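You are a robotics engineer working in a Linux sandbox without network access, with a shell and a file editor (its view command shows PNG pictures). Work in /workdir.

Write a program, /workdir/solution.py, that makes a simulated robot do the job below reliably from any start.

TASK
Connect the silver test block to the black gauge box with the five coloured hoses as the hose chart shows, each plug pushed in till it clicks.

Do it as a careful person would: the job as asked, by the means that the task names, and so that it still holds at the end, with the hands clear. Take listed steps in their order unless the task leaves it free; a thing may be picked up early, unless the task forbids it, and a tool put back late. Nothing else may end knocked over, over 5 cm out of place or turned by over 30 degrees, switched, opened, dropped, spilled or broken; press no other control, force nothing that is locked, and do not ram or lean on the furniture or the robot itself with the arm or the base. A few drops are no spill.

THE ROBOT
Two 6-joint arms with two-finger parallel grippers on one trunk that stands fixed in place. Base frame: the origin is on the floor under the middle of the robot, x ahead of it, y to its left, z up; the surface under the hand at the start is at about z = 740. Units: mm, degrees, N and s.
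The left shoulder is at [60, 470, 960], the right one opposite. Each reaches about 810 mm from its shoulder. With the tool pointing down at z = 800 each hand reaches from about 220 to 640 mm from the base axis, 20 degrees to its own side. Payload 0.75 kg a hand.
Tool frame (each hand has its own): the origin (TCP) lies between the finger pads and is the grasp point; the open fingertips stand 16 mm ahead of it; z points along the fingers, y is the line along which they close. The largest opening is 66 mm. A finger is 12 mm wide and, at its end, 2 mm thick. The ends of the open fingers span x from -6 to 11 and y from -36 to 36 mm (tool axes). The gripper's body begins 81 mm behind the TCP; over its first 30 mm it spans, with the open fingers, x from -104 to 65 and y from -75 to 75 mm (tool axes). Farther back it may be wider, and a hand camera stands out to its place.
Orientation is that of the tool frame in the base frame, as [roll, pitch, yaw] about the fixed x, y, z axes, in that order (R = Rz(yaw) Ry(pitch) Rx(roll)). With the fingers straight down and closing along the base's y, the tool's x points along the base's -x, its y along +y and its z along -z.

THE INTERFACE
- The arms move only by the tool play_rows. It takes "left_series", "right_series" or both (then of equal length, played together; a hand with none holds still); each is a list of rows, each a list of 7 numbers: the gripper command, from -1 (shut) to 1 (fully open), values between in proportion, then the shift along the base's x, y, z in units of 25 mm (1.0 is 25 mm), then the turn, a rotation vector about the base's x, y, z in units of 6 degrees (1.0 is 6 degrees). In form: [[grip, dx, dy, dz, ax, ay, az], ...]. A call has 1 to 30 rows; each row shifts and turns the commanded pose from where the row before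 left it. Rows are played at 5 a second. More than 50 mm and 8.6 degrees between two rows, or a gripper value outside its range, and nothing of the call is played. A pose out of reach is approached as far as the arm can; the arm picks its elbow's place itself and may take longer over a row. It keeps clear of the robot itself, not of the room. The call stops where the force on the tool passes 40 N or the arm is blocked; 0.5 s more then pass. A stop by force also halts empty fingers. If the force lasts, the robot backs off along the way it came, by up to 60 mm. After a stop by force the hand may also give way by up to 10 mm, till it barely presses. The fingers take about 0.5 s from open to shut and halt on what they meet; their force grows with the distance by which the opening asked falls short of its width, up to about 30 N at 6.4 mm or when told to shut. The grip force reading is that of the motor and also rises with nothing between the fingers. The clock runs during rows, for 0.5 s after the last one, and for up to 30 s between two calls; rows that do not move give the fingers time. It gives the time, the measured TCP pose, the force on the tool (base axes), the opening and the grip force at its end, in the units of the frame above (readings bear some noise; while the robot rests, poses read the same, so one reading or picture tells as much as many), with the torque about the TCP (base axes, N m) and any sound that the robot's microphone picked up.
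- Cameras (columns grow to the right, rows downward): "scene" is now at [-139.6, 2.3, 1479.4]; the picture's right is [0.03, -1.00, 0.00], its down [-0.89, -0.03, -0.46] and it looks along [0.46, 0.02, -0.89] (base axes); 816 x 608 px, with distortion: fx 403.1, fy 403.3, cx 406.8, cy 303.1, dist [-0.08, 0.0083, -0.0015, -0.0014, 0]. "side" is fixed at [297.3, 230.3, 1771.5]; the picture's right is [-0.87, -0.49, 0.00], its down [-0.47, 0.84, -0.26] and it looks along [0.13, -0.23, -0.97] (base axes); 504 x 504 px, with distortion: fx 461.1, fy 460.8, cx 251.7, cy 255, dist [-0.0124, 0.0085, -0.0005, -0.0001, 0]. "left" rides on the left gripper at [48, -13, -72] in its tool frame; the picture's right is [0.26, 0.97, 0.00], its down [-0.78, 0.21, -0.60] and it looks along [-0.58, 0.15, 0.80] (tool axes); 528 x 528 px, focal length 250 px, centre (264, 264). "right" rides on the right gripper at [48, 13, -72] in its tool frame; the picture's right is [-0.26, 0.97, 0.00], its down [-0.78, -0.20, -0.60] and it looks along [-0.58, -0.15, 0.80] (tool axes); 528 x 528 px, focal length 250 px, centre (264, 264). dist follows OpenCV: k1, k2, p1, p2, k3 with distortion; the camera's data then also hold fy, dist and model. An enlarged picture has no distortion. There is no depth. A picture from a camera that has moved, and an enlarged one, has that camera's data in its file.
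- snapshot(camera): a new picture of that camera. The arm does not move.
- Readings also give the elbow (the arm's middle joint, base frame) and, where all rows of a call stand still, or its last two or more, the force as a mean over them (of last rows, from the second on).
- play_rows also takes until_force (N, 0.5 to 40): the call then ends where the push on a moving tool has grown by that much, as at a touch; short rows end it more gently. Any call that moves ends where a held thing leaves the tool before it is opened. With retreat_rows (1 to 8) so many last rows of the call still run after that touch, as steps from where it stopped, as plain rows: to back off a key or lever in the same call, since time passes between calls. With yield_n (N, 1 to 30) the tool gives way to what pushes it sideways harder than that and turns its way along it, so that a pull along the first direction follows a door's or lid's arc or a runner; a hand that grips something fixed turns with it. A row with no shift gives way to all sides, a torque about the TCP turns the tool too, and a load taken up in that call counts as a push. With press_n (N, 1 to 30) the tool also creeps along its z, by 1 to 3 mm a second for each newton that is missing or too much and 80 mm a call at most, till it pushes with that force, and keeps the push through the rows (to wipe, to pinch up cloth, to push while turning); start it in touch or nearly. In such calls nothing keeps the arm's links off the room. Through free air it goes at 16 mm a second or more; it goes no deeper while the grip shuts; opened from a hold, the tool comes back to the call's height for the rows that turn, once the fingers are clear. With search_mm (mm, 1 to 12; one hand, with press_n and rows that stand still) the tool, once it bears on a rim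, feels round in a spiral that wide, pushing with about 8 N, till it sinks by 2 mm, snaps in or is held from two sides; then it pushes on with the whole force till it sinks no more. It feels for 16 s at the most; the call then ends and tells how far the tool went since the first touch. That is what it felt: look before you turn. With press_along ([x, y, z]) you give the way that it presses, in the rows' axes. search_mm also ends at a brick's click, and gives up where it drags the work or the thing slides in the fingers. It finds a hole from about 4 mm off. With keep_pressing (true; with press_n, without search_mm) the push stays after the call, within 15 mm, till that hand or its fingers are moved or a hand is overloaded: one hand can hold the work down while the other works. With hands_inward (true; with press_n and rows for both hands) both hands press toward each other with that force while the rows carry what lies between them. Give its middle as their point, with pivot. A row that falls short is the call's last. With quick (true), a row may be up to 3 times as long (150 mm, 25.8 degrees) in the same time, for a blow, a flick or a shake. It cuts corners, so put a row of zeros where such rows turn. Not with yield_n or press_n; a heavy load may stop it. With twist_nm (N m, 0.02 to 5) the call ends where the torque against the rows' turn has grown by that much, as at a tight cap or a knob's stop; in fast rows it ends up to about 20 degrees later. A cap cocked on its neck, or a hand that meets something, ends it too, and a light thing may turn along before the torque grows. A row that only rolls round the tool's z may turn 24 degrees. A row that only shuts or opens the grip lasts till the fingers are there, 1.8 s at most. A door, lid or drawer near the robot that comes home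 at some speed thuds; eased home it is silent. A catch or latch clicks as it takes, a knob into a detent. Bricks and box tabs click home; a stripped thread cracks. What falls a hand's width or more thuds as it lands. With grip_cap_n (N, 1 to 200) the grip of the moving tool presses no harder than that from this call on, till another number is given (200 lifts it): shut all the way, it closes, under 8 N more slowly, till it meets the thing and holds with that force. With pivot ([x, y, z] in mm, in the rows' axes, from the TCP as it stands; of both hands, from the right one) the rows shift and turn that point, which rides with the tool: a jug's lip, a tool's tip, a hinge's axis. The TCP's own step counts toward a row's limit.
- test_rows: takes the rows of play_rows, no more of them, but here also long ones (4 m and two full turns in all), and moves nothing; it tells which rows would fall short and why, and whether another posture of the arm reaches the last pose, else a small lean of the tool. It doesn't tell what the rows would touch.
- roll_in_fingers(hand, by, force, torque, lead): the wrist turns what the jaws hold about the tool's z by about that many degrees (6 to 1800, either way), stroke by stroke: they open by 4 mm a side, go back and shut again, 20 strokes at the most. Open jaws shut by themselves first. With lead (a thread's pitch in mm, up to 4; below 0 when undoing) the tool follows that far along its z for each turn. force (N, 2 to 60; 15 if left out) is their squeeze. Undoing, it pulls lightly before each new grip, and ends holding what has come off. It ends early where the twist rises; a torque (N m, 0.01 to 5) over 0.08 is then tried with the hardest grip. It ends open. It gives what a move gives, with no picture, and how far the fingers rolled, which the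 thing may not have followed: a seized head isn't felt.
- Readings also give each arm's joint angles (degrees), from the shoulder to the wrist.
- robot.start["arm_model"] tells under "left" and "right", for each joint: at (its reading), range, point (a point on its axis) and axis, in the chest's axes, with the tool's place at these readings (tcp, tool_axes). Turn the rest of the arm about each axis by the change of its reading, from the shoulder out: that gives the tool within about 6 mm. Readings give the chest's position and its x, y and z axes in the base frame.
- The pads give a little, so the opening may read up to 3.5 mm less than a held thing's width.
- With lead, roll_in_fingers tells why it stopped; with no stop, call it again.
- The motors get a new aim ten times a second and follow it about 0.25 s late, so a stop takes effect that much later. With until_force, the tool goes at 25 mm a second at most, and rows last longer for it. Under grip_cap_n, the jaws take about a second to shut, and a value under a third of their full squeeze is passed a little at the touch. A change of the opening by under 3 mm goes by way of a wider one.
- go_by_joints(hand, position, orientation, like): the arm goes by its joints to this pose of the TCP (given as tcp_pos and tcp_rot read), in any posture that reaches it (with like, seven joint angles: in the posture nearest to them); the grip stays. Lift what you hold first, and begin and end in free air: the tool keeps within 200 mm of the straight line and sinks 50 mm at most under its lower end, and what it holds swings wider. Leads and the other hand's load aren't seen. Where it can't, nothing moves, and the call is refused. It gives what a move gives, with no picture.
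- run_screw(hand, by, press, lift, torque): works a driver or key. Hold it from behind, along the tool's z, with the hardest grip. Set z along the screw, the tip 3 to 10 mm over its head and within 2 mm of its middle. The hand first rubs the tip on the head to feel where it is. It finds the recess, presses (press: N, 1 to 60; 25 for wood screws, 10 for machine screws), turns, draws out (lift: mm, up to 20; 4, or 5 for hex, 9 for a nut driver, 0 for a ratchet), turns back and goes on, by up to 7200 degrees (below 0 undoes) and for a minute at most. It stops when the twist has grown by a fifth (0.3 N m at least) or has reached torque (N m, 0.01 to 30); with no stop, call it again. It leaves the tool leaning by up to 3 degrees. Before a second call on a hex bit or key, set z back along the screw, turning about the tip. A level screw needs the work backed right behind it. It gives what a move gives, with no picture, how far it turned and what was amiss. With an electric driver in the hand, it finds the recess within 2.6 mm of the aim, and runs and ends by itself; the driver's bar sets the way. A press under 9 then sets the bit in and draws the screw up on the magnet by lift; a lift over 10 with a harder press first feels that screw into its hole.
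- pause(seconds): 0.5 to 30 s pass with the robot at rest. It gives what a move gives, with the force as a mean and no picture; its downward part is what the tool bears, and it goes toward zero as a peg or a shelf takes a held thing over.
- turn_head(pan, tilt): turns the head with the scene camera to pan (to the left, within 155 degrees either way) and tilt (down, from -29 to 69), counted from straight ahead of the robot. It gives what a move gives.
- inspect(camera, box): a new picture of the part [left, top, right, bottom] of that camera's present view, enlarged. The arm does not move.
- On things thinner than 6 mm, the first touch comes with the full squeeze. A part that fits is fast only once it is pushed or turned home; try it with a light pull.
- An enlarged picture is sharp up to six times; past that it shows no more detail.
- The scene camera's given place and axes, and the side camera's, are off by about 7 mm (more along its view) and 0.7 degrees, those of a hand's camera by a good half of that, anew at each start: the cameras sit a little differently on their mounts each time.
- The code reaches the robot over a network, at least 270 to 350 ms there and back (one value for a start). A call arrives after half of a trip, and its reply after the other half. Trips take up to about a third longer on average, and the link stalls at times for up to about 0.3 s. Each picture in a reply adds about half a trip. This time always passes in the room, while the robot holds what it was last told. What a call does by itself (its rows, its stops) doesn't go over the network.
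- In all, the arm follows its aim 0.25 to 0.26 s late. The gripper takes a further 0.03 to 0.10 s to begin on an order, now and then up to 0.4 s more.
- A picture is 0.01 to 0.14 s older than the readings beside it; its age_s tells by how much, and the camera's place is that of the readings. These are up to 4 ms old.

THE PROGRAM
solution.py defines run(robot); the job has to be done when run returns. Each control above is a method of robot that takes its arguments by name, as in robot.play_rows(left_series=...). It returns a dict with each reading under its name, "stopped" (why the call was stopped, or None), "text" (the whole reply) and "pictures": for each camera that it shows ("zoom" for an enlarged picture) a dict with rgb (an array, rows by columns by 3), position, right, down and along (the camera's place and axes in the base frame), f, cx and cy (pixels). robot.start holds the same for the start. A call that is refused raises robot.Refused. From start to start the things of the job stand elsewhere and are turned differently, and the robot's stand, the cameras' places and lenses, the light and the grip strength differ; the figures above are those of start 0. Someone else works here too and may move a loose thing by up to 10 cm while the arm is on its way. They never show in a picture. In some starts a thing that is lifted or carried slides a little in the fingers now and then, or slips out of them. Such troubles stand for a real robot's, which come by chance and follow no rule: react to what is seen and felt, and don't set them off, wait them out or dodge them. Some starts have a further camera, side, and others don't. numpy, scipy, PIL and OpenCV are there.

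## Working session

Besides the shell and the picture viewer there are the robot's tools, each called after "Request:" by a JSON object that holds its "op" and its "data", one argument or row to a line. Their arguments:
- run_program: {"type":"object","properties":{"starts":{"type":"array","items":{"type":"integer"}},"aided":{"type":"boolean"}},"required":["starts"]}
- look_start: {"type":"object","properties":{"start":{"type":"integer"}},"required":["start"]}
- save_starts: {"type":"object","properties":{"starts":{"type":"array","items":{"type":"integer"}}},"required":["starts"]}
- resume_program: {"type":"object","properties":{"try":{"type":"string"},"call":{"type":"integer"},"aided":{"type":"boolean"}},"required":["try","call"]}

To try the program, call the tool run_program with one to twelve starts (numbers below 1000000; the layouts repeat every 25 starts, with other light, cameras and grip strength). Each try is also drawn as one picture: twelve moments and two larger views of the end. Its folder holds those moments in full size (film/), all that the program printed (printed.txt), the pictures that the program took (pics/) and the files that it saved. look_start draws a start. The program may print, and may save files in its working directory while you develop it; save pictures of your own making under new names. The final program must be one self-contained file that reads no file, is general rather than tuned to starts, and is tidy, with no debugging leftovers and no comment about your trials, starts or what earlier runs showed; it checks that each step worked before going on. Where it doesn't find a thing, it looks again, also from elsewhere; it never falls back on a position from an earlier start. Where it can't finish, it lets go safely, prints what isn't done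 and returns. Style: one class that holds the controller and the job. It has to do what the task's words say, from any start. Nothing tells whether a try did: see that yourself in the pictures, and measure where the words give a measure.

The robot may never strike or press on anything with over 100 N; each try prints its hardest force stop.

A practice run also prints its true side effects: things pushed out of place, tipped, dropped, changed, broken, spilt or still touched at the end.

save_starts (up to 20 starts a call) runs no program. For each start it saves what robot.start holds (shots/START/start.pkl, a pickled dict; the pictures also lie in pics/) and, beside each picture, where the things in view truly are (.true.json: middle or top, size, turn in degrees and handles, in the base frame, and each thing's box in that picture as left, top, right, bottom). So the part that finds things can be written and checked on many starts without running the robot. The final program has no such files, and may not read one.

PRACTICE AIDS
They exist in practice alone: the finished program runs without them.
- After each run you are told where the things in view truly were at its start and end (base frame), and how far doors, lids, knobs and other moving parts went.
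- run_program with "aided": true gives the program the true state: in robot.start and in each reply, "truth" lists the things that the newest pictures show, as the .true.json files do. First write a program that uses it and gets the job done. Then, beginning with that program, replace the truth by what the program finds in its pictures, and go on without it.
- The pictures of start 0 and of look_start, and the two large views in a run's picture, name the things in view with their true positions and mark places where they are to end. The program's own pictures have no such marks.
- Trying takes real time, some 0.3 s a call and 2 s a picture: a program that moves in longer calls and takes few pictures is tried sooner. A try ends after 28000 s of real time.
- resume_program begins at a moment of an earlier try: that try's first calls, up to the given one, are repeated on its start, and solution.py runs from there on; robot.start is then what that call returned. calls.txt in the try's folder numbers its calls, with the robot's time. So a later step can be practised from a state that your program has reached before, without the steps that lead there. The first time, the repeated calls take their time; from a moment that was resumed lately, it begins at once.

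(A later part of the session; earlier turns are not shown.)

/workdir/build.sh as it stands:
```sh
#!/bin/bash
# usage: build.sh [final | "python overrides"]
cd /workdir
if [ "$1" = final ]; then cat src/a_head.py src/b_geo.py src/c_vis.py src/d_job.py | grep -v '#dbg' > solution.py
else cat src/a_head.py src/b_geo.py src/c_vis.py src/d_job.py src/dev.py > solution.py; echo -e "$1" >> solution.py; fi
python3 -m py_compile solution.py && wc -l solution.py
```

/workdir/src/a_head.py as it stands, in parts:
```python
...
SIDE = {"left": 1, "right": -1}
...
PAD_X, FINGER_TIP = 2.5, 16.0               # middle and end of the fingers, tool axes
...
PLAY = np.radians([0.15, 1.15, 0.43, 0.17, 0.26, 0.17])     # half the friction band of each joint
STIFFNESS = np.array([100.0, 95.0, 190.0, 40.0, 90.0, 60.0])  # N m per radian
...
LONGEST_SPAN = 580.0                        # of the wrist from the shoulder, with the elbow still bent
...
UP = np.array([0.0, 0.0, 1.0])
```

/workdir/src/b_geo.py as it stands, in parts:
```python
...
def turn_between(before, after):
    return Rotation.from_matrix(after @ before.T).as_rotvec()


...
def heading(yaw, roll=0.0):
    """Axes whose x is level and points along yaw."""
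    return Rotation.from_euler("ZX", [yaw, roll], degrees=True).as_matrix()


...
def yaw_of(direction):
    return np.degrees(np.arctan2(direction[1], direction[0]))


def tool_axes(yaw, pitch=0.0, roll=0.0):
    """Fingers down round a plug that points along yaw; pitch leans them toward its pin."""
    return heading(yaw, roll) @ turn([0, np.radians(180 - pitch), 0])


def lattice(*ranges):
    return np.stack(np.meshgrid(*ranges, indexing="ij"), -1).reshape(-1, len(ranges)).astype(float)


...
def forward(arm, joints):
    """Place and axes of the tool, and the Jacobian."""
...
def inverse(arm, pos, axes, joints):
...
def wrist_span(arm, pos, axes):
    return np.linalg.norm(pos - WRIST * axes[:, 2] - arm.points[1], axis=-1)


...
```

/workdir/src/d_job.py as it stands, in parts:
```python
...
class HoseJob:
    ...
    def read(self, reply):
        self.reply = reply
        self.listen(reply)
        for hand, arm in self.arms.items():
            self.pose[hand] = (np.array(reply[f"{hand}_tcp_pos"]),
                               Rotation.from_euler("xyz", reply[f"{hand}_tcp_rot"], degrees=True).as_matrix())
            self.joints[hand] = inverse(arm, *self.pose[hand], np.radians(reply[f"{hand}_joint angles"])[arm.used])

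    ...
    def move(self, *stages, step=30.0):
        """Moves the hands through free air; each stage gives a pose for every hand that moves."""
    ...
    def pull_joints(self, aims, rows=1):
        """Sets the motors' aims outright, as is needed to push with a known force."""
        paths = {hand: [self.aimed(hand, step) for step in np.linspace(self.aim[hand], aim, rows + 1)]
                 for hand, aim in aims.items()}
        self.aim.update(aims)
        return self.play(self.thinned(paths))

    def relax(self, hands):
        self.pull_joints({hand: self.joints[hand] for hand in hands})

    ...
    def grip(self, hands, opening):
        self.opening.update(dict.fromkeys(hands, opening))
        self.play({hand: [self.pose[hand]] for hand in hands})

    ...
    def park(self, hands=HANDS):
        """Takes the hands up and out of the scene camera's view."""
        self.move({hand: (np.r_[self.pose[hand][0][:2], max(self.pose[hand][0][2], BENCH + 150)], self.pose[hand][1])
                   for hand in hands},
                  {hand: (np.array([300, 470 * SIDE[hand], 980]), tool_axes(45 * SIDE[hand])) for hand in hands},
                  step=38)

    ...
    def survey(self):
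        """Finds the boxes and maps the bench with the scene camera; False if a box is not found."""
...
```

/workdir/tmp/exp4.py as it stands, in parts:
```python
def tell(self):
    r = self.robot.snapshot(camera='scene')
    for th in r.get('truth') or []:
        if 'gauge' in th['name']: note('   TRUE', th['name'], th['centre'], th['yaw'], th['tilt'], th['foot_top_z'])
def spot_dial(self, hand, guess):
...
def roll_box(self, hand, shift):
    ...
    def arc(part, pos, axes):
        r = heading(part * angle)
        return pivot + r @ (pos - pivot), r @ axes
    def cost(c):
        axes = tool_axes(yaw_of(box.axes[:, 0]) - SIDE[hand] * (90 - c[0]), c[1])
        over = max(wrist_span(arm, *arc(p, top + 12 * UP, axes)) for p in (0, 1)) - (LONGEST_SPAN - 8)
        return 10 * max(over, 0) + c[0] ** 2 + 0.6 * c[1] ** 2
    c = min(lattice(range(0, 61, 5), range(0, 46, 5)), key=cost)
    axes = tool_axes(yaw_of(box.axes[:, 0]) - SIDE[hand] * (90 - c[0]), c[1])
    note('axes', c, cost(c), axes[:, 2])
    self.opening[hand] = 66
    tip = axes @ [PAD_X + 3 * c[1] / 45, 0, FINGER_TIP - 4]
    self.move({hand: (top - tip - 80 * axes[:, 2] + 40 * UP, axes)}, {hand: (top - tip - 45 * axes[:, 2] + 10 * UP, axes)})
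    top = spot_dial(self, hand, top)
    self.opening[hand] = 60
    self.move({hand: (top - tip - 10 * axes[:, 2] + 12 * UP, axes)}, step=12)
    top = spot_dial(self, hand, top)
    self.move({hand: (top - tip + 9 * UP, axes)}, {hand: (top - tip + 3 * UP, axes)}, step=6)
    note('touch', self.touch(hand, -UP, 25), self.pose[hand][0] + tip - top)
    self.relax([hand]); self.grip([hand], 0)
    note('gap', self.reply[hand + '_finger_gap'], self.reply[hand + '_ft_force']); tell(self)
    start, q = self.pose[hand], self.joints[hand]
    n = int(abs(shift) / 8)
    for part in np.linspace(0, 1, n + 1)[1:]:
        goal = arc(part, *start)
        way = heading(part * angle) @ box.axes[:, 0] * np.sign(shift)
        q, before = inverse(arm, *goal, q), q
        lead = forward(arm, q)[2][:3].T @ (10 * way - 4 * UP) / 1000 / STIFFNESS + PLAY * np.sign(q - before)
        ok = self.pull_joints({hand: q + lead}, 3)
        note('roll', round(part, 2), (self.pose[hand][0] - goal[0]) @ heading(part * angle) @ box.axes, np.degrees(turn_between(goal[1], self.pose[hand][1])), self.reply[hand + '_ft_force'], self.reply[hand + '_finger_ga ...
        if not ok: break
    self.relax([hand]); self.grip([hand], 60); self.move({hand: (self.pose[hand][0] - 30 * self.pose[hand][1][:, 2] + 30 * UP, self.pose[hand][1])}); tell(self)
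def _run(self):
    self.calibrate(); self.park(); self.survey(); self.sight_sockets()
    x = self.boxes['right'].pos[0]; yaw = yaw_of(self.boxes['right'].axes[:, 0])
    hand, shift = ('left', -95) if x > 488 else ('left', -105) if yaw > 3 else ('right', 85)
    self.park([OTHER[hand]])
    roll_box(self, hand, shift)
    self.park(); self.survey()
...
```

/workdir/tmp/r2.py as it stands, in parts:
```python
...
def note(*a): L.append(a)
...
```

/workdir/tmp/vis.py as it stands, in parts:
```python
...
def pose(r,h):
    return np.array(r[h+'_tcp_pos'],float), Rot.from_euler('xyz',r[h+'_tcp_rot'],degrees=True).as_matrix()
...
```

Request:
{"op": "run_program", "data": {
  "starts": [4,8,19],
  "aided": true
}}

```text
start 4: the program ran to its end; ended at 76 s after 41 calls; force stops 0; side effects: none; picture: runs/031_start4/film.png
truly, at the start (base frame, mm): blue test hose middle [426.0, 91.0, 745.0]; blue test plug middle [413.0, 363.0, 747.0], turned 0.0 degrees; blue test plug middle [426.0, -182.0, 748.0], turned 176.0 degrees; green test hose middle [296.0, 62.0, 743.0]; green test plug middle [283.0, 336.0, 749.0], turned 173.0 degrees; green test plug middle [308.0, -212.0, 749.0], turned 3.0 degrees; red test hose middle [459.0, 108.0, 743.0]; red test plug middle [493.0, 376.0, 749.0], turned -175.0 degrees; red test plug middle [374.0, -152.0, 749.0], turned 158.0 degrees; yellow test hose middle [578.0, 41.0, 743.0]; yellow test plug middle [512.0, 307.0, 749.0], turned 14.0 degrees; yellow test plug middle [645.0, -225.0, 749.0], turned -166.0 degrees; white test hose middle [332.0, 133.0, 743.0]; white test plug middle [343.0, 407.0, 749.0], turned 168.0 degrees; white test plug middle [321.0, -141.0, 749.0], turned -1.0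 degrees; silver test block middle [623.0, 267.0, 773.0], turned -88.0 degrees
truly, at the end (base frame, mm): blue test hose middle [426.0, 91.0, 745.0]; blue test plug middle [413.0, 363.0, 747.0], turned 0.0 degrees; blue test plug middle [426.0, -182.0, 748.0], turned 176.0 degrees; green test hose middle [296.0, 62.0, 743.0]; green test plug middle [283.0, 336.0, 749.0], turned 173.0 degrees; green test plug middle [308.0, -212.0, 749.0], turned 3.0 degrees; red test hose middle [459.0, 108.0, 743.0]; red test plug middle [493.0, 376.0, 749.0], turned -175.0 degrees; red test plug middle [374.0, -152.0, 749.0], turned 158.0 degrees; yellow test hose middle [579.0, 41.0, 743.0]; yellow test plug middle [512.0, 307.0, 749.0], turned 14.0 degrees; yellow test plug middle [645.0, -225.0, 749.0], turned -168.0 degrees; white test hose middle [332.0, 133.0, 743.0]; white test plug middle [343.0, 407.0, 749.0], turned 168.0 degrees; white test plug middle [321.0, -141.0, 749.0], turned -1.0 degrees; blue check valve middle [360.0, -391.0, 755.0], turned 130.0 degrees

start 8: the program ran to its end; ended at 73 s after 42 calls; force stops 0; side effects: none; picture: runs/031_start8/film.png
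truly, at the start (base frame, mm): blue test hose middle [371.0, 84.0, 743.0]; blue test plug middle [370.0, 358.0, 749.0], turned 1.0 degrees; blue test plug middle [372.0, -190.0, 749.0], turned 2.0 degrees; green test hose middle [233.0, 57.0, 743.0]; green test plug middle [223.0, 331.0, 749.0], turned 173.0 degrees; green test plug middle [243.0, -217.0, 749.0], turned 3.0 degrees; red test hose middle [327.0, 54.0, 743.0]; red test plug middle [327.0, 328.0, 749.0], turned 5.0 degrees; red test plug middle [326.0, -220.0, 749.0], turned 1.0 degrees; yellow test hose middle [528.0, -23.0, 743.0]; yellow test plug middle [471.0, 245.0, 749.0], turned 13.0 degrees; yellow test plug middle [584.0, -291.0, 749.0], turned 70.0 degrees; white test hose middle [286.0, 85.0, 743.0]; white test plug middle [295.0, 358.0, 749.0], turned 169.0 degrees; white test plug middle [277.0, -189.0, 749.0], turned -1.0 degrees; black gauge box middle [529.0, -81.0, 778.0], turned -84.0 degrees
truly, at the end (base frame, mm): blue test hose middle [371.0, 84.0, 743.0]; blue test plug middle [370.0, 358.0, 749.0], turned 1.0 degrees; blue test plug middle [372.0, -190.0, 749.0], turned 2.0 degrees; green test hose middle [233.0, 57.0, 743.0]; green test plug middle [223.0, 331.0, 749.0], turned 173.0 degrees; green test plug middle [243.0, -217.0, 749.0], turned 3.0 degrees; red test hose middle [327.0, 54.0, 743.0]; red test plug middle [327.0, 328.0, 749.0], turned 5.0 degrees; red test plug middle [326.0, -220.0, 749.0], turned 1.0 degrees; yellow test hose middle [511.0, -24.0, 743.0]; yellow test plug middle [470.0, 243.0, 749.0], turned -2.0 degrees; yellow test plug middle [583.0, -287.0, 749.0], turned 13.0 degrees; white test hose middle [286.0, 85.0, 743.0]; white test plug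 middle [295.0, 358.0, 749.0], turned 169.0 degrees; white test plug middle [277.0, -189.0, 749.0], turned -1.0 degrees; blue check valve middle [310.0, -441.0, 755.0], turned 130.0 degrees

start 19: the program ran to its end; ended at 77 s after 39 calls; force stops 0; side effects: none; picture: runs/031_start19/film.png
truly, at the start (base frame, mm): blue test hose middle [374.0, 78.0, 743.0]; blue test plug middle [378.0, 352.0, 749.0], turned 0.0 degrees; blue test plug middle [370.0, -196.0, 749.0], turned 1.0 degrees; green test hose middle [215.0, 97.0, 743.0]; green test plug middle [214.0, 371.0, 749.0], turned 171.0 degrees; green test plug middle [216.0, -177.0, 749.0], turned 1.0 degrees; red test hose middle [327.0, 54.0, 743.0]; red test plug middle [321.0, 328.0, 749.0], turned 6.0 degrees; red test plug middle [334.0, -220.0, 749.0], turned 2.0 degrees; yellow test hose middle [491.0, -64.0, 743.0]; yellow test plug middle [440.0, 205.0, 749.0], turned -170.0 degrees; yellow test plug middle [543.0, -333.0, 749.0], turned 11.0 degrees; white test hose middle [280.0, 23.0, 743.0]; white test plug middle [275.0, 297.0, 749.0], turned 172.0 degrees; white test plug middle [286.0, -251.0, 749.0], turned 2.0 degrees; silver test block middle [526.0, 225.0, 773.0], turned -95.0 degrees
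truly, at the end (base frame, mm): blue test hose middle [374.0, 78.0, 743.0]; blue test plug middle [378.0, 352.0, 749.0], turned 0.0 degrees; blue test plug middle [370.0, -196.0, 749.0], turned 1.0 degrees; green test hose middle [215.0, 97.0, 743.0]; green test plug middle [214.0, 371.0, 749.0], turned 171.0 degrees; green test plug middle [216.0, -177.0, 749.0], turned 1.0 degrees; red test hose middle [327.0, 54.0, 743.0]; red test plug middle [321.0, 328.0, 749.0], turned 6.0 degrees; red test plug middle [334.0, -220.0, 749.0], turned 2.0 degrees; yellow test hose middle [491.0, -64.0, 743.0]; yellow test plug middle [440.0, 205.0, 749.0], turned -170.0 degrees; yellow test plug middle [543.0, -333.0, 749.0], turned 11.0 degrees; white test hose middle [280.0, 23.0, 743.0]; white test plug middle [275.0, 297.0, 749.0], turned 172.0 degrees; white test plug middle [286.0, -251.0, 749.0], turned 2.0 degrees; blue check valve middle [310.0, -441.0, 755.0], turned 130.0 degrees
```

```bash
cd /workdir; for s in 4 8 19; do echo == $s; grep -v -- '-> o' runs/031_start$s/dbg.txt | cut -c1-150 | tail -n +16 | grep -v 'glide\|  move'; done; python3 tmp/sv.py 2 700 031_start4:100 031_start8:100 031_start19:100
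```

```text
== 4
 25.6 axes [ 5. 15.] 653.19 [ 0.01 -0.26 -0.97]
 30.9 dial [-2. -1.] 1.08
 33.4 dial [ 0. -1.] 1.03
 39.0 touch True [-0.67 -1.52  2.97]
 41.6 gap 0.00 [-16.4, 11.5, 0.1]
 41.6    TRUE black gauge box [560.0, -49.0, 778.0] -96.00 1 [740.0, 815.0]
 43.8 roll 0.09 [-13.83  -7.41  -7.5 ] [ 0.44  1.13 -1.32] [7.1, 1.1, 8.2] 0.00
 45.5 roll 0.18 [-14.45  -8.51  -7.8 ] [ 0.38  1.24 -1.61] [16.9, -7.3, 9.8] 0.00
 47.1 roll 0.27 [-17.34  -8.65  -7.8 ] [ 0.37  0.98 -1.75] [16.5, -6.8, 9.1] 0.00
 48.7 roll 0.36 [-33.41 -10.49 -25.8 ] [ 2.19  3.13 -2.59] [9.1, -6.6, -1.0] 0.00
 50.3 roll 0.45 [-35.07  -6.43 -35.2 ] [ 2.64  3.83 -2.51] [13.3, -11.9, -4.2] 0.00
 51.9 roll 0.55 [-35.46  -5.66 -33.2 ] [ 2.53  3.75 -2.49] [7.7, -8.1, -4.7] 0.00
 53.8 roll 0.64 [-36.55  -4.05 -33.7 ] [ 2.45  3.28 -2.53] [8.6, -6.5, -4.5] 0.00
 55.4 roll 0.73 [-37.35  -3.11 -31.  ] [ 2.72  3.42 -2.74] [12.2, -10.7, -2.7] 0.00
 57.0 roll 0.82 [-36.64  -2.37 -30.  ] [ 2.66  3.06 -2.52] [9.4, -10.3, -3.7] 0.00
 58.7 roll 0.91 [-37.49  -1.81 -27.9 ] [ 2.39  3.   -2.65] [10.0, -11.3, -4.3] 0.00
 60.4 roll 1.00 [-37.35   0.47 -27.3 ] [ 2.3   2.79 -2.7 ] [10.7, -11.4, -3.9] 0.00
 65.0    TRUE black gauge box [560.0, -49.0, 778.0] -96.00 1 [740.0, 815.0]
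 75.3 box left [597. 258.] 1.50 1.17 1.76
 75.3 box right [527.  -50.5] -7.05 1.14 1.35
== 8
 24.6 axes [ 5. 20.] 449.58 [ 0.07 -0.34 -0.94]
 29.5 dial [-2. -8.] 1.12
 31.9 dial [ 0. -1.] 1.03
 37.0 touch True [-2.2  -0.38 -0.2 ]
 40.0 gap 47.50 [7.0, -5.1, 3.2]
 40.0    TRUE black gauge box [529.0, -81.0, 778.0] -84.00 2 [740.0, 816.0]
 42.1 roll 0.08 [ 0.43  1.15 -0.1 ] [ 0.12 -0.07 -0.16] [24.8, -5.2, 8.6] 47.50
 43.8 roll 0.15 [ 0.41  2.88 -0.5 ] [ 0.34 -0.09 -0.33] [24.6, -3.0, 8.1] 47.50
 45.4 roll 0.23 [3.21 3.66 0.  ] [ 0.55 -0.4  -0.28] [28.0, -3.4, 8.5] 47.10
 47.1 roll 0.31 [ 6.14  4.41 -0.1 ] [ 0.26 -0.4   0.28] [27.7, -2.9, 9.8] 47.10
 48.7 roll 0.38 [ 9.13  5.23 -0.3 ] [ 0.36 -0.35  0.68] [27.1, -2.1, 8.4] 46.70
 50.4 roll 0.46 [16.69  6.22 -0.2 ] [ 0.09 -0.67  1.15] [29.5, -2.3, 5.7] 46.40
 52.0 roll 0.54 [19.26  8.    0.  ] [ 0.12 -0.66  1.85] [29.9, -1.2, 6.0] 46.40
 53.6 roll 0.62 [23.96  8.13 -0.3 ] [ 0.63 -0.7   0.86] [25.2, 5.4, 5.9] 46.40
 55.3 roll 0.69 [27.03  9.14  0.1 ] [ 1.1  -0.83  0.81] [24.8, 6.1, 6.8] 46.40
 56.9 roll 0.77 [31.11  8.94  0.2 ] [ 1.29 -1.02  1.03] [26.5, 5.9, 6.8] 46.40
 58.6 roll 0.85 [37.85  8.1   0.5 ] [ 1.73 -1.36  1.05] [23.8, 11.4, 7.1] 47.10
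 60.2 roll 0.92 [40.28  8.87  0.1 ] [ 1.91 -0.96  1.27] [28.8, 7.5, 6.4] 47.10
 61.6 STOPPED stopped in row 3 (left hand): the arm was blocked; the commanded pose is now the measured one
 61.6 roll 1.00 [47.88  7.92  0.6 ] [ 2.32 -1.07  0.02] [2.6, -2.3, 0.0] 47.10
 65.8    TRUE black gauge box [498.0, -81.0, 778.0] -70.00 2 [740.0, 815.0]
 71.4 box left [504.5 224.5] 0.45 1.24 1.73
 71.4 box right [434.5  -95.75] 19.65 0.94 1.17
== 19
 25.4 axes [0. 0.] 641.08 [ 0.  0. -1.]
 30.7 dial [ 5. -9.] 0.95
 33.2 dial [-3.  0.] 0.93
 36.9 touch True [-0.29 -0.29  3.02]
 39.8 gap 0.00 [3.2, 1.3, 0.1]
 39.8    TRUE black gauge box [524.0, -88.0, 778.0] -90.00 1 [740.0, 816.0]
 42.1 roll 0.10 [ 11.06 -13.36  -2.3 ] [-0.37 -1.11 -1.11] [-16.3, -8.2, 0.4] 0.00
 43.8 roll 0.20 [ 11.71 -14.85  -2.5 ] [-0.33 -1.12 -1.13] [-10.1, -4.7, 1.1] 0.00
 45.4 roll 0.30 [ 10.42 -13.35  -2.8 ] [-0.29 -1.04 -1.35] [-17.1, -8.4, 0.7] 0.00
 47.1 roll 0.40 [  9.64 -12.29  -3.5 ] [-0.28 -0.85 -1.07] [-18.9, -8.5, -0.7] 0.00
 48.8 roll 0.50 [  7.99 -11.25  -4.5 ] [ 0.03 -0.71 -0.79] [-19.8, -9.8, -0.1] 0.00
 50.5 roll 0.60 [12.86 -8.07 30.9 ] [ 1.65 -3.52 -0.73] [-28.9, -15.3, 8.5] 0.00
 52.2 roll 0.70 [ 5.9  -7.99 32.2 ] [ 2.14 -3.97 -0.86] [-19.5, -8.7, 3.6] 0.00
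 54.1 roll 0.80 [-6.59 -8.34  4.6 ] [ 1.72 -2.07 -0.57] [-15.9, -7.0, 3.5] 0.00
 55.8 roll 0.90 [-7.28 -6.96 40.4 ] [ 3.27 -5.4  -0.63] [-29.1, -14.2, 9.7] 0.00
 57.4 roll 1.00 [-20.24  -5.95  21.  ] [ 2.68 -3.54 -0.22] [-11.9, -6.5, 9.1] 0.00
 58.6 SHORT ['right hand out of reach, approached as far as the arm canrow 1 (row 1: joint 2 at its end (1 is at the shoulder); short by 11.0 mm and 1
 62.4 SHORT ['right hand out of reach, approached as far as the arm canrow 1 (row 1: the arm is stretched; short by 7.0 mm and 1.0 degrees)']
 62.4    TRUE black gauge box [524.0, -88.0, 778.0] -90.00 1 [740.0, 816.0]
 76.2 box left [480.75 218.  ] -6.15 1.36 1.96
 76.2 box right [470. -97.] -0.75 1.02 1.28
```

View /workdir/tmp/a.png

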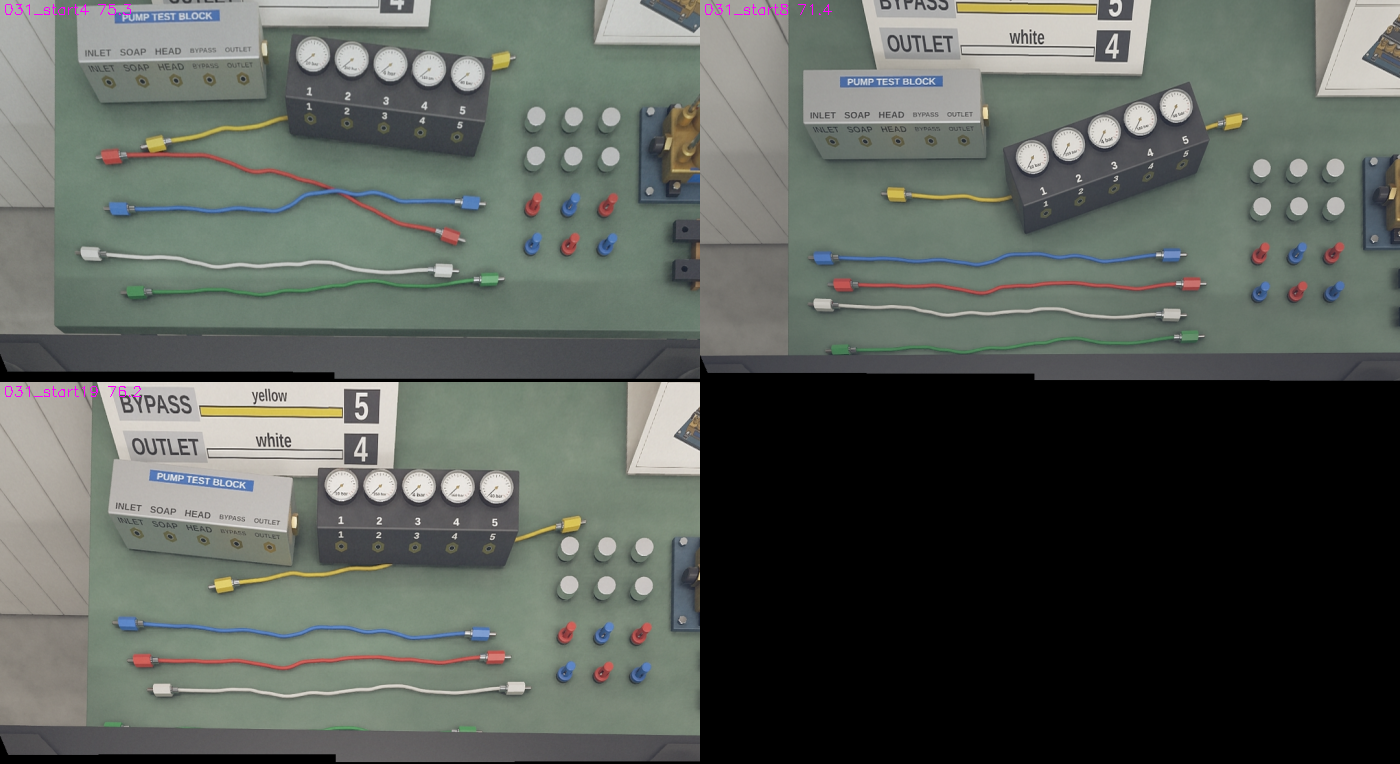

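```bash
cd /workdir; python3 - <<'E'
s=open('tmp/exp4.py').read()
a=s.index('    def cost(c):'); b=s.index('def _run')
s=s[:a]+'''    def cost(c):
        axes = tool_axes(yaw_of(box.axes[:, 0]) - SIDE[hand] * (90 - c[0]), c[1])
        over = max(wrist_span(arm, *arc(p, top + 5 * UP, axes)) for p in (0, 1)) - (LONGEST_SPAN - 10)
        return 1000 * max(over, 0) + c[0] ** 2 + 0.4 * c[1] ** 2
    c = min(lattice(range(0, 61, 5), range(0, 46, 5)), key=cost)
    axes = tool_axes(yaw_of(box.axes[:, 0]) - SIDE[hand] * (90 - c[0]), c[1])
    note('axes', c, cost(c), axes[:, 2])
    self.opening[hand] = 66
    tip = axes @ [np.interp(c[1], [0, 25], [PAD_X, 7.5]), 0, FINGER_TIP]
    self.move({hand: (top - tip - 80 * axes[:, 2] + 40 * UP, axes)}, {hand: (top - tip - 35 * axes[:, 2] + 15 * UP, axes)})
    top = spot_dial(self, hand, top)
    self.opening[hand] = 60
    self.move({hand: (top - tip - 8 * axes[:, 2] + 10 * UP, axes)}, step=12)
    top = spot_dial(self, hand, top)
    self.move({hand: (top - tip + 5 * UP, axes)}, {hand: (top - tip - 15 * UP, axes)}, step=6)
    note('down', self.pose[hand][0] + tip - top, self.reply[hand + '_ft_force'])
    self.relax([hand]); self.grip([hand], 0)
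    note('gap', self.reply[hand + '_finger_gap'], self.reply[hand + '_ft_force']); tell(self)
    start = self.pose[hand]
    force, done = 6, 0
    for _ in range(30):
        if done >= 1 or self.reply[hand + '_finger_gap'] < 40: break
        part = done + 8 / abs(shift)
        goal = arc(part, *start)
        way = heading(part * angle) @ box.axes[:, 0] * np.sign(shift)
        q = inverse(arm, *goal, self.joints[hand])
        lead = forward(arm, q)[2][:3].T @ (force * way + 4 * UP) / 1000 / STIFFNESS + PLAY * np.sign(q - self.joints[hand])
        ok = self.pull_joints({hand: q + lead}, 2)
        done = (yaw_of((self.pose[hand][0] - pivot) @ heading(yaw_of(start[0] - pivot)))) / angle
        note('roll', round(done, 2), round(force, 1), (self.pose[hand][0] - goal[0]) @ heading(part * angle) @ box.axes, np.degrees(turn_between(goal[1], self.pose[hand][1])), self.reply[hand + '_ft_force'], self.reply[hand + '_finger_gap'])
        force = np.clip(force + 0.25 * (part - done) * abs(shift), 0, 21)
        if not ok: break
    self.relax([hand]); self.grip([hand], 60); self.move({hand: (self.pose[hand][0] - 30 * self.pose[hand][1][:, 2] + 30 * UP, self.pose[hand][1])}); tell(self)
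'''+s[b:]
s=s.replace("    self.park(); self.survey()\nHoseJob","    self.park(); self.survey()\n    if x < 488 and yaw > 3: roll_box(self, 'right', -45); self.park(); self.survey()\nHoseJob")
open('tmp/exp5.py','w').write(s)
E
./build.sh "$(cat tmp/exp5.py)"; tail -12 tmp/exp5.py
```

```text
1500 solution.py
        force = np.clip(force + 0.25 * (part - done) * abs(shift), 0, 21)
        if not ok: break
    self.relax([hand]); self.grip([hand], 60); self.move({hand: (self.pose[hand][0] - 30 * self.pose[hand][1][:, 2] + 30 * UP, self.pose[hand][1])}); tell(self)
def _run(self):
    self.calibrate(); self.park(); self.survey(); self.sight_sockets()
    x = self.boxes['right'].pos[0]; yaw = yaw_of(self.boxes['right'].axes[:, 0])
    hand, shift = ('left', -95) if x > 488 else ('left', -105) if yaw > 3 else ('right', 85)
    self.park([OTHER[hand]])
    roll_box(self, hand, shift)
    self.park(); self.survey()
    if x < 488 and yaw > 3: roll_box(self, 'right', -45); self.park(); self.survey()
HoseJob.run = _run
```

Request:
{"op": "run_program", "data": {
  "starts": [4,8,19],
  "aided": true
}}

```text
start 4: the program ran to its end; ended at 75 s after 44 calls; force stops 0; side effects: none; picture: runs/032_start4/film.png
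truly, at the start (base frame, mm): blue test hose middle [426.0, 91.0, 745.0]; blue test plug middle [413.0, 363.0, 747.0], turned 0.0 degrees; blue test plug middle [426.0, -182.0, 748.0], turned 176.0 degrees; green test hose middle [296.0, 62.0, 743.0]; green test plug middle [283.0, 336.0, 749.0], turned 173.0 degrees; green test plug middle [308.0, -212.0, 749.0], turned 3.0 degrees; red test hose middle [459.0, 108.0, 743.0]; red test plug middle [493.0, 376.0, 749.0], turned -175.0 degrees; red test plug middle [374.0, -152.0, 749.0], turned 158.0 degrees; yellow test hose middle [578.0, 41.0, 743.0]; yellow test plug middle [512.0, 307.0, 749.0], turned 14.0 degrees; yellow test plug middle [645.0, -225.0, 749.0], turned -166.0 degrees; white test hose middle [332.0, 133.0, 743.0]; white test plug middle [343.0, 407.0, 749.0], turned 168.0 degrees; white test plug middle [321.0, -141.0, 749.0], turned -1.0 degrees; silver test block middle [623.0, 267.0, 773.0], turned -88.0 degrees
truly, at the end (base frame, mm): blue test hose middle [426.0, 91.0, 745.0]; blue test plug middle [413.0, 363.0, 747.0], turned 0.0 degrees; blue test plug middle [427.0, -182.0, 748.0], turned 176.0 degrees; green test hose middle [296.0, 62.0, 743.0]; green test plug middle [283.0, 336.0, 749.0], turned 173.0 degrees; green test plug middle [308.0, -212.0, 749.0], turned 3.0 degrees; red test hose middle [442.0, 108.0, 743.0]; red test plug middle [494.0, 376.0, 749.0], turned 177.0 degrees; red test plug middle [373.0, -157.0, 749.0], turned -17.0 degrees; yellow test hose middle [550.0, 52.0, 743.0]; yellow test plug middle [512.0, 313.0, 749.0], turned -2.0 degrees; yellow test plug middle [641.0, -202.0, 749.0], turned 18.0 degrees; white test hose middle [332.0, 133.0, 743.0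]; white test plug middle [343.0, 407.0, 749.0], turned 168.0 degrees; white test plug middle [321.0, -141.0, 749.0], turned -1.0 degrees; blue check valve middle [360.0, -391.0, 755.0], turned 130.0 degrees

start 8: the program ran to its end; ended at 126 s after 66 calls; force stops 0; side effects: none; picture: runs/032_start8/film.png
truly, at the start (base frame, mm): blue test hose middle [371.0, 84.0, 743.0]; blue test plug middle [370.0, 358.0, 749.0], turned 1.0 degrees; blue test plug middle [372.0, -190.0, 749.0], turned 2.0 degrees; green test hose middle [233.0, 57.0, 743.0]; green test plug middle [223.0, 331.0, 749.0], turned 173.0 degrees; green test plug middle [243.0, -217.0, 749.0], turned 3.0 degrees; red test hose middle [327.0, 54.0, 743.0]; red test plug middle [327.0, 328.0, 749.0], turned 5.0 degrees; red test plug middle [326.0, -220.0, 749.0], turned 1.0 degrees; yellow test hose middle [528.0, -23.0, 743.0]; yellow test plug middle [471.0, 245.0, 749.0], turned 13.0 degrees; yellow test plug middle [584.0, -291.0, 749.0], turned 70.0 degrees; white test hose middle [286.0, 85.0, 743.0]; white test plug middle [295.0, 358.0, 749.0], turned 169.0 degrees; white test plug middle [277.0, -189.0, 749.0], turned -1.0 degrees; black gauge box middle [529.0, -81.0, 778.0], turned -84.0 degrees
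truly, at the end (base frame, mm): blue test hose middle [371.0, 84.0, 743.0]; blue test plug middle [370.0, 358.0, 749.0], turned 1.0 degrees; blue test plug middle [372.0, -190.0, 749.0], turned 2.0 degrees; green test hose middle [233.0, 57.0, 743.0]; green test plug middle [223.0, 331.0, 749.0], turned 173.0 degrees; green test plug middle [243.0, -217.0, 749.0], turned 3.0 degrees; red test hose middle [327.0, 54.0, 743.0]; red test plug middle [327.0, 328.0, 749.0], turned 5.0 degrees; red test plug middle [326.0, -220.0, 749.0], turned 1.0 degrees; yellow test hose middle [502.0, -34.0, 743.0]; yellow test plug middle [471.0, 239.0, 749.0], turned -177.0 degrees; yellow test plug middle [545.0, -303.0, 749.0], turned -158.0 degrees; white test hose middle [286.0, 85.0, 743.0]; white test plug middle [295.0, 358.0, 749.0], turned 169.0 degrees; white test plug middle [277.0, -189.0, 749.0], turned -1.0 degrees; blue check valve middle [310.0, -441.0, 755.0], turned 130.0 degrees

start 19: the program ran to its end; ended at 54 s after 28 calls; force stops 0; side effects: none; picture: runs/032_start19/film.png
truly, at the start (base frame, mm): blue test hose middle [374.0, 78.0, 743.0]; blue test plug middle [378.0, 352.0, 749.0], turned 0.0 degrees; blue test plug middle [370.0, -196.0, 749.0], turned 1.0 degrees; green test hose middle [215.0, 97.0, 743.0]; green test plug middle [214.0, 371.0, 749.0], turned 171.0 degrees; green test plug middle [216.0, -177.0, 749.0], turned 1.0 degrees; red test hose middle [327.0, 54.0, 743.0]; red test plug middle [321.0, 328.0, 749.0], turned 6.0 degrees; red test plug middle [334.0, -220.0, 749.0], turned 2.0 degrees; yellow test hose middle [491.0, -64.0, 743.0]; yellow test plug middle [440.0, 205.0, 749.0], turned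 -170.0 degrees; yellow test plug middle [543.0, -333.0, 749.0], turned 11.0 degrees; white test hose middle [280.0, 23.0, 743.0]; white test plug middle [275.0, 297.0, 749.0], turned 172.0 degrees; white test plug middle [286.0, -251.0, 749.0], turned 2.0 degrees; silver test block middle [526.0, 225.0, 773.0], turned -95.0 degrees
truly, at the end (base frame, mm): blue test hose middle [374.0, 78.0, 743.0]; blue test plug middle [378.0, 352.0, 749.0], turned 0.0 degrees; blue test plug middle [370.0, -196.0, 749.0], turned 1.0 degrees; green test hose middle [215.0, 97.0, 743.0]; green test plug middle [214.0, 371.0, 749.0], turned 171.0 degrees; green test plug middle [216.0, -177.0, 749.0], turned 1.0 degrees; red test hose middle [327.0, 54.0, 743.0]; red test plug middle [321.0, 328.0, 749.0], turned 6.0 degrees; red test plug middle [334.0, -220.0, 749.0], turned 2.0 degrees; yellow test hose middle [491.0, -64.0, 743.0]; yellow test plug middle [440.0, 205.0, 749.0], turned -170.0 degrees; yellow test plug middle [543.0, -333.0, 749.0], turned 11.0 degrees; white test hose middle [280.0, 23.0, 743.0]; white test plug middle [275.0, 297.0, 749.0], turned 172.0 degrees; white test plug middle [286.0, -251.0, 749.0], turned 2.0 degrees; blue check valve middle [310.0, -441.0, 755.0], turned 130.0 degrees
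```

```bash
cd /workdir; for s in 4 8 19; do echo == $s; grep -v -- '-> o' runs/032_start$s/dbg.txt | cut -c1-130 | tail -n +16 | grep -v 'glide\|  move\|box left'; done; python3 tmp/sv.py 2 700 032_start4:200 032_start8:200 032_start19:200
```

```text
== 4
 25.2 axes [15. 35.] 715.00 [ 0.12 -0.56 -0.82]
 30.1 dial [-2.  0.] 1.10
 32.5 dial [ 0. -1.] 1.03
 35.8 down [ 0.5  -2.23 -6.67] [3.2, -0.6, 11.1]
 38.2 gap 46.20 [-17.5, 8.8, 1.2]
 38.2    TRUE black gauge box [551.0, -47.0, 778.0] -92.00 0 [740.0, 815.0]
 40.1 roll 0.06 6 [2.37 0.88 0.  ] [ 0.29 -0.35 -0.49] [23.7, -8.3, -6.3] 46.20
 41.5 roll 0.12 6.60 [1.92 2.   0.  ] [ 0.28 -0.26 -0.59] [23.6, -6.2, -5.7] 46.20
 43.0 roll 0.18 7.10 [2.17 3.09 0.  ] [ 0.33 -0.41 -0.73] [23.1, -4.5, -6.5] 46.20
 44.4 roll 0.24 7.60 [ 2.42  4.02 -0.1 ] [ 0.97 -0.71 -0.87] [21.4, -2.3, -5.8] 46.20
 45.9 roll 0.30 8.20 [2.16 5.04 0.  ] [ 0.95 -0.88 -1.07] [22.3, 0.0, -3.9] 46.20
 47.3 roll 0.36 8.80 [3.16 5.69 0.  ] [ 1.13 -0.7  -0.92] [19.9, 4.6, -4.2] 46.20
 48.7 roll 0.40 9.60 [3.36 6.23 0.1 ] [ 0.9  -0.6  -0.76] [21.0, 4.1, -5.0] 46.20
 50.1 roll 0.46 10.40 [ 2.72  6.49 -0.1 ] [ 1.34 -0.3  -0.49] [21.3, 4.6, -3.6] 46.20
 51.5 roll 0.51 11.10 [3.71 6.69 0.3 ] [ 1.07 -0.39 -0.73] [21.1, 5.6, -3.2] 46.20
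 53.1 roll 0.55 12.00 [3.3  7.38 0.2 ] [ 1.22 -0.21 -0.66] [21.4, 8.6, -1.4] 46.20
 54.5 roll 0.56 12.80 [7.49 7.06 0.5 ] [ 1.02 -0.66 -0.92] [27.0, 4.3, -4.6] 46.50
 55.9 roll 0.58 14.70 [6.3  6.99 0.2 ] [ 1.13 -0.41 -0.41] [22.2, 9.5, 6.2] 46.50
 57.4 roll 0.63 16.20 [3.22 8.22 0.3 ] [ 1.08  0.32 -0.07] [23.0, 7.9, -3.5] 46.50
 58.8 roll 0.69 17.00 [2.47 9.23 0.3 ] [ 1.38  0.62 -0.03] [23.7, 9.9, -1.2] 46.20
 60.3 roll 0.69 17.60 [ 8.55  8.53 -0.3 ] [ 1.19 -0.42 -0.36] [23.0, 13.8, 9.6] 46.50
 61.7 roll 0.69 19.70 [ 7.86  8.44 -0.2 ] [ 1.28 -0.37 -0.17] [11.7, 24.6, 5.7] 46.50
 63.5 STOPPED stopped in row 3 (left hand): the arm was blocked; the commanded pose is now the measured one
 63.5 roll 0.69 21.00 [8.38 9.   0.  ] [ 1.32 -0.24 -0.22] [-2.8, -0.3, -0.8] 46.50
 68.1    TRUE black gauge box [515.0, -44.0, 777.0] -77.00 1 [740.0, 815.0]
 74.1 box right [482.25 -60.5 ] 12.75 1.11 1.27
== 8
 24.3 axes [ 5. 30.] 385.00 [ 0.1  -0.49 -0.87]
 29.2 dial [-1. -8.] 1.15
 31.6 dial [-1.  0.] 1.07
 34.7 down [ 2.94 -0.56 -5.53] [4.5, -1.4, 9.8]
 37.7 gap 47.50 [8.7, -5.2, 5.3]
 37.7    TRUE black gauge box [531.0, -80.0, 778.0] -84.00 0 [742.0, 815.0]
 39.7 roll 0.08 6 [-0.12 -0.55  0.9 ] [ 0.21 -0.04 -0.53] [21.7, -6.9, -4.7] 47.50
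 41.1 roll 0.15 6.00 [0.86 0.74 0.9 ] [ 0.14 -0.14 -0.8 ] [19.9, -4.8, -4.5] 47.50
 42.6 roll 0.20 6.20 [2.26 1.25 1.  ] [ 0.14  0.22 -0.04] [21.3, -4.0, -5.0] 47.10
 44.0 roll 0.25 6.80 [2.47 2.18 1.  ] [0.38 0.13 0.41] [22.5, -5.0, -4.9] 47.10
 45.5 roll 0.26 7.40 [6.94 2.32 0.9 ] [ 0.43 -0.57  0.23] [28.2, -5.4, -7.1] 46.70
 46.9 roll 0.28 9.20 [5.7  2.17 0.9 ] [ 0.53 -0.26  0.44] [25.9, -1.2, -6.3] 46.70
 48.3 roll 0.32 10.60 [3.81 2.35 1.  ] [0.34 0.23 0.74] [19.9, 3.0, -7.4] 47.10
 49.8 roll 0.32 11.60 [7.31 2.32 1.3 ] [ 0.03 -0.08  0.13] [29.0, -1.3, -4.7] 46.70
 51.2 roll 0.36 13.50 [3.95 3.02 1.1 ] [-0.06  0.63  0.88] [27.2, 1.2, -3.8] 46.70
 52.7 roll 0.37 14.50 [7.08 3.19 1.2 ] [0.02 0.2  0.45] [30.2, 1.0, -6.8] 46.70
 54.1 roll 0.41 16.30 [3.96 3.55 1.1 ] [-0.05  0.83  1.08] [25.1, 7.6, -3.6] 46.70
 55.6 roll 0.41 17.30 [7.44 3.51 1.5 ] [-0.13  0.51  0.35] [30.4, 2.9, -5.9] 46.70
 57.0 roll 0.44 19.20 [4.39 3.92 1.4 ] [-0.27  1.01  1.13] [29.8, 5.9, -2.0] 46.70
 58.4 STOPPED stopped in row 3 (left hand): the arm was blocked; the commanded pose is now the measured one
 58.4 roll 0.44 20.30 [8.19 4.67 1.4 ] [-0.34  0.89  0.92] [-6.9, 4.7, -4.4] 46.70
 62.4    TRUE black gauge box [506.0, -83.0, 778.0] -74.00 2 [740.0, 815.0]
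 72.8 box right [441.   -95.75] 16.05 0.96 1.18
 72.8 axes [0. 0.] 0.00 [-0.  0. -1.]
 89.0 dial [ 2. -3.] 1.02
 91.5 dial [0. 0.] 0.95
 94.3 down [-1.6  -0.2  -7.39] [4.1, 2.7, 11.6]
 97.3 gap 47.90 [0.8, 0.8, 2.2]
 97.3    TRUE black gauge box [506.0, -83.0, 778.0] -74.00 2 [740.0, 815.0]
 99.2 roll 0.16 6 [ 0.6  -0.73  0.4 ] [-0.17 -0.15  0.38] [24.2, 10.3, -8.4] 47.90
100.7 roll 0.30 6.20 [ 1.92 -1.58  0.6 ] [-0.06 -0.22  0.7 ] [24.6, 8.5, -6.0] 47.90
102.1 roll 0.45 6.60 [ 1.39 -2.49  0.8 ] [-0.1  -0.02  0.46] [23.6, 8.6, -8.1] 47.90
103.6 roll 0.59 7.00 [ 1.65 -2.94  1.  ] [-0.21  0.07  0.27] [22.8, 5.7, -6.2] 47.90
105.0 roll 0.73 7.40 [ 1.69 -3.59  1.1 ] [-0.19 -0.12  0.2 ] [24.7, 6.0, -4.6] 47.90
106.5 roll 0.87 7.80 [ 1.7  -3.72  1.  ] [-0.39 -0.13 -0.17] [23.0, 5.4, -5.9] 47.90
107.9 roll 1.02 8.20 [ 1.2  -4.21  1.1 ] [-0.8   0.06 -0.24] [24.2, 4.4, -5.0] 47.90
112.4    TRUE black gauge box [482.0, -91.0, 777.0] -85.00 1 [740.0, 815.0]
124.5 box right [416.25 -94.5 ] 5.10 1.01 1.19
== 19
 24.4 axes [30. 40.] 1540.00 [ 0.33  0.55 -0.77]
 28.7 dial [ -6. -18.] 0.76
 31.3 dial [-1. -6.] 0.50
 34.4 down [ -0.31   0.37 -12.89] [1.8, 0.6, 4.0]
 37.4 gap 0.00 [-1.7, -0.7, 2.0]
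 52.7 box right [470.5 -97. ] -0.60 1.03 1.28
```

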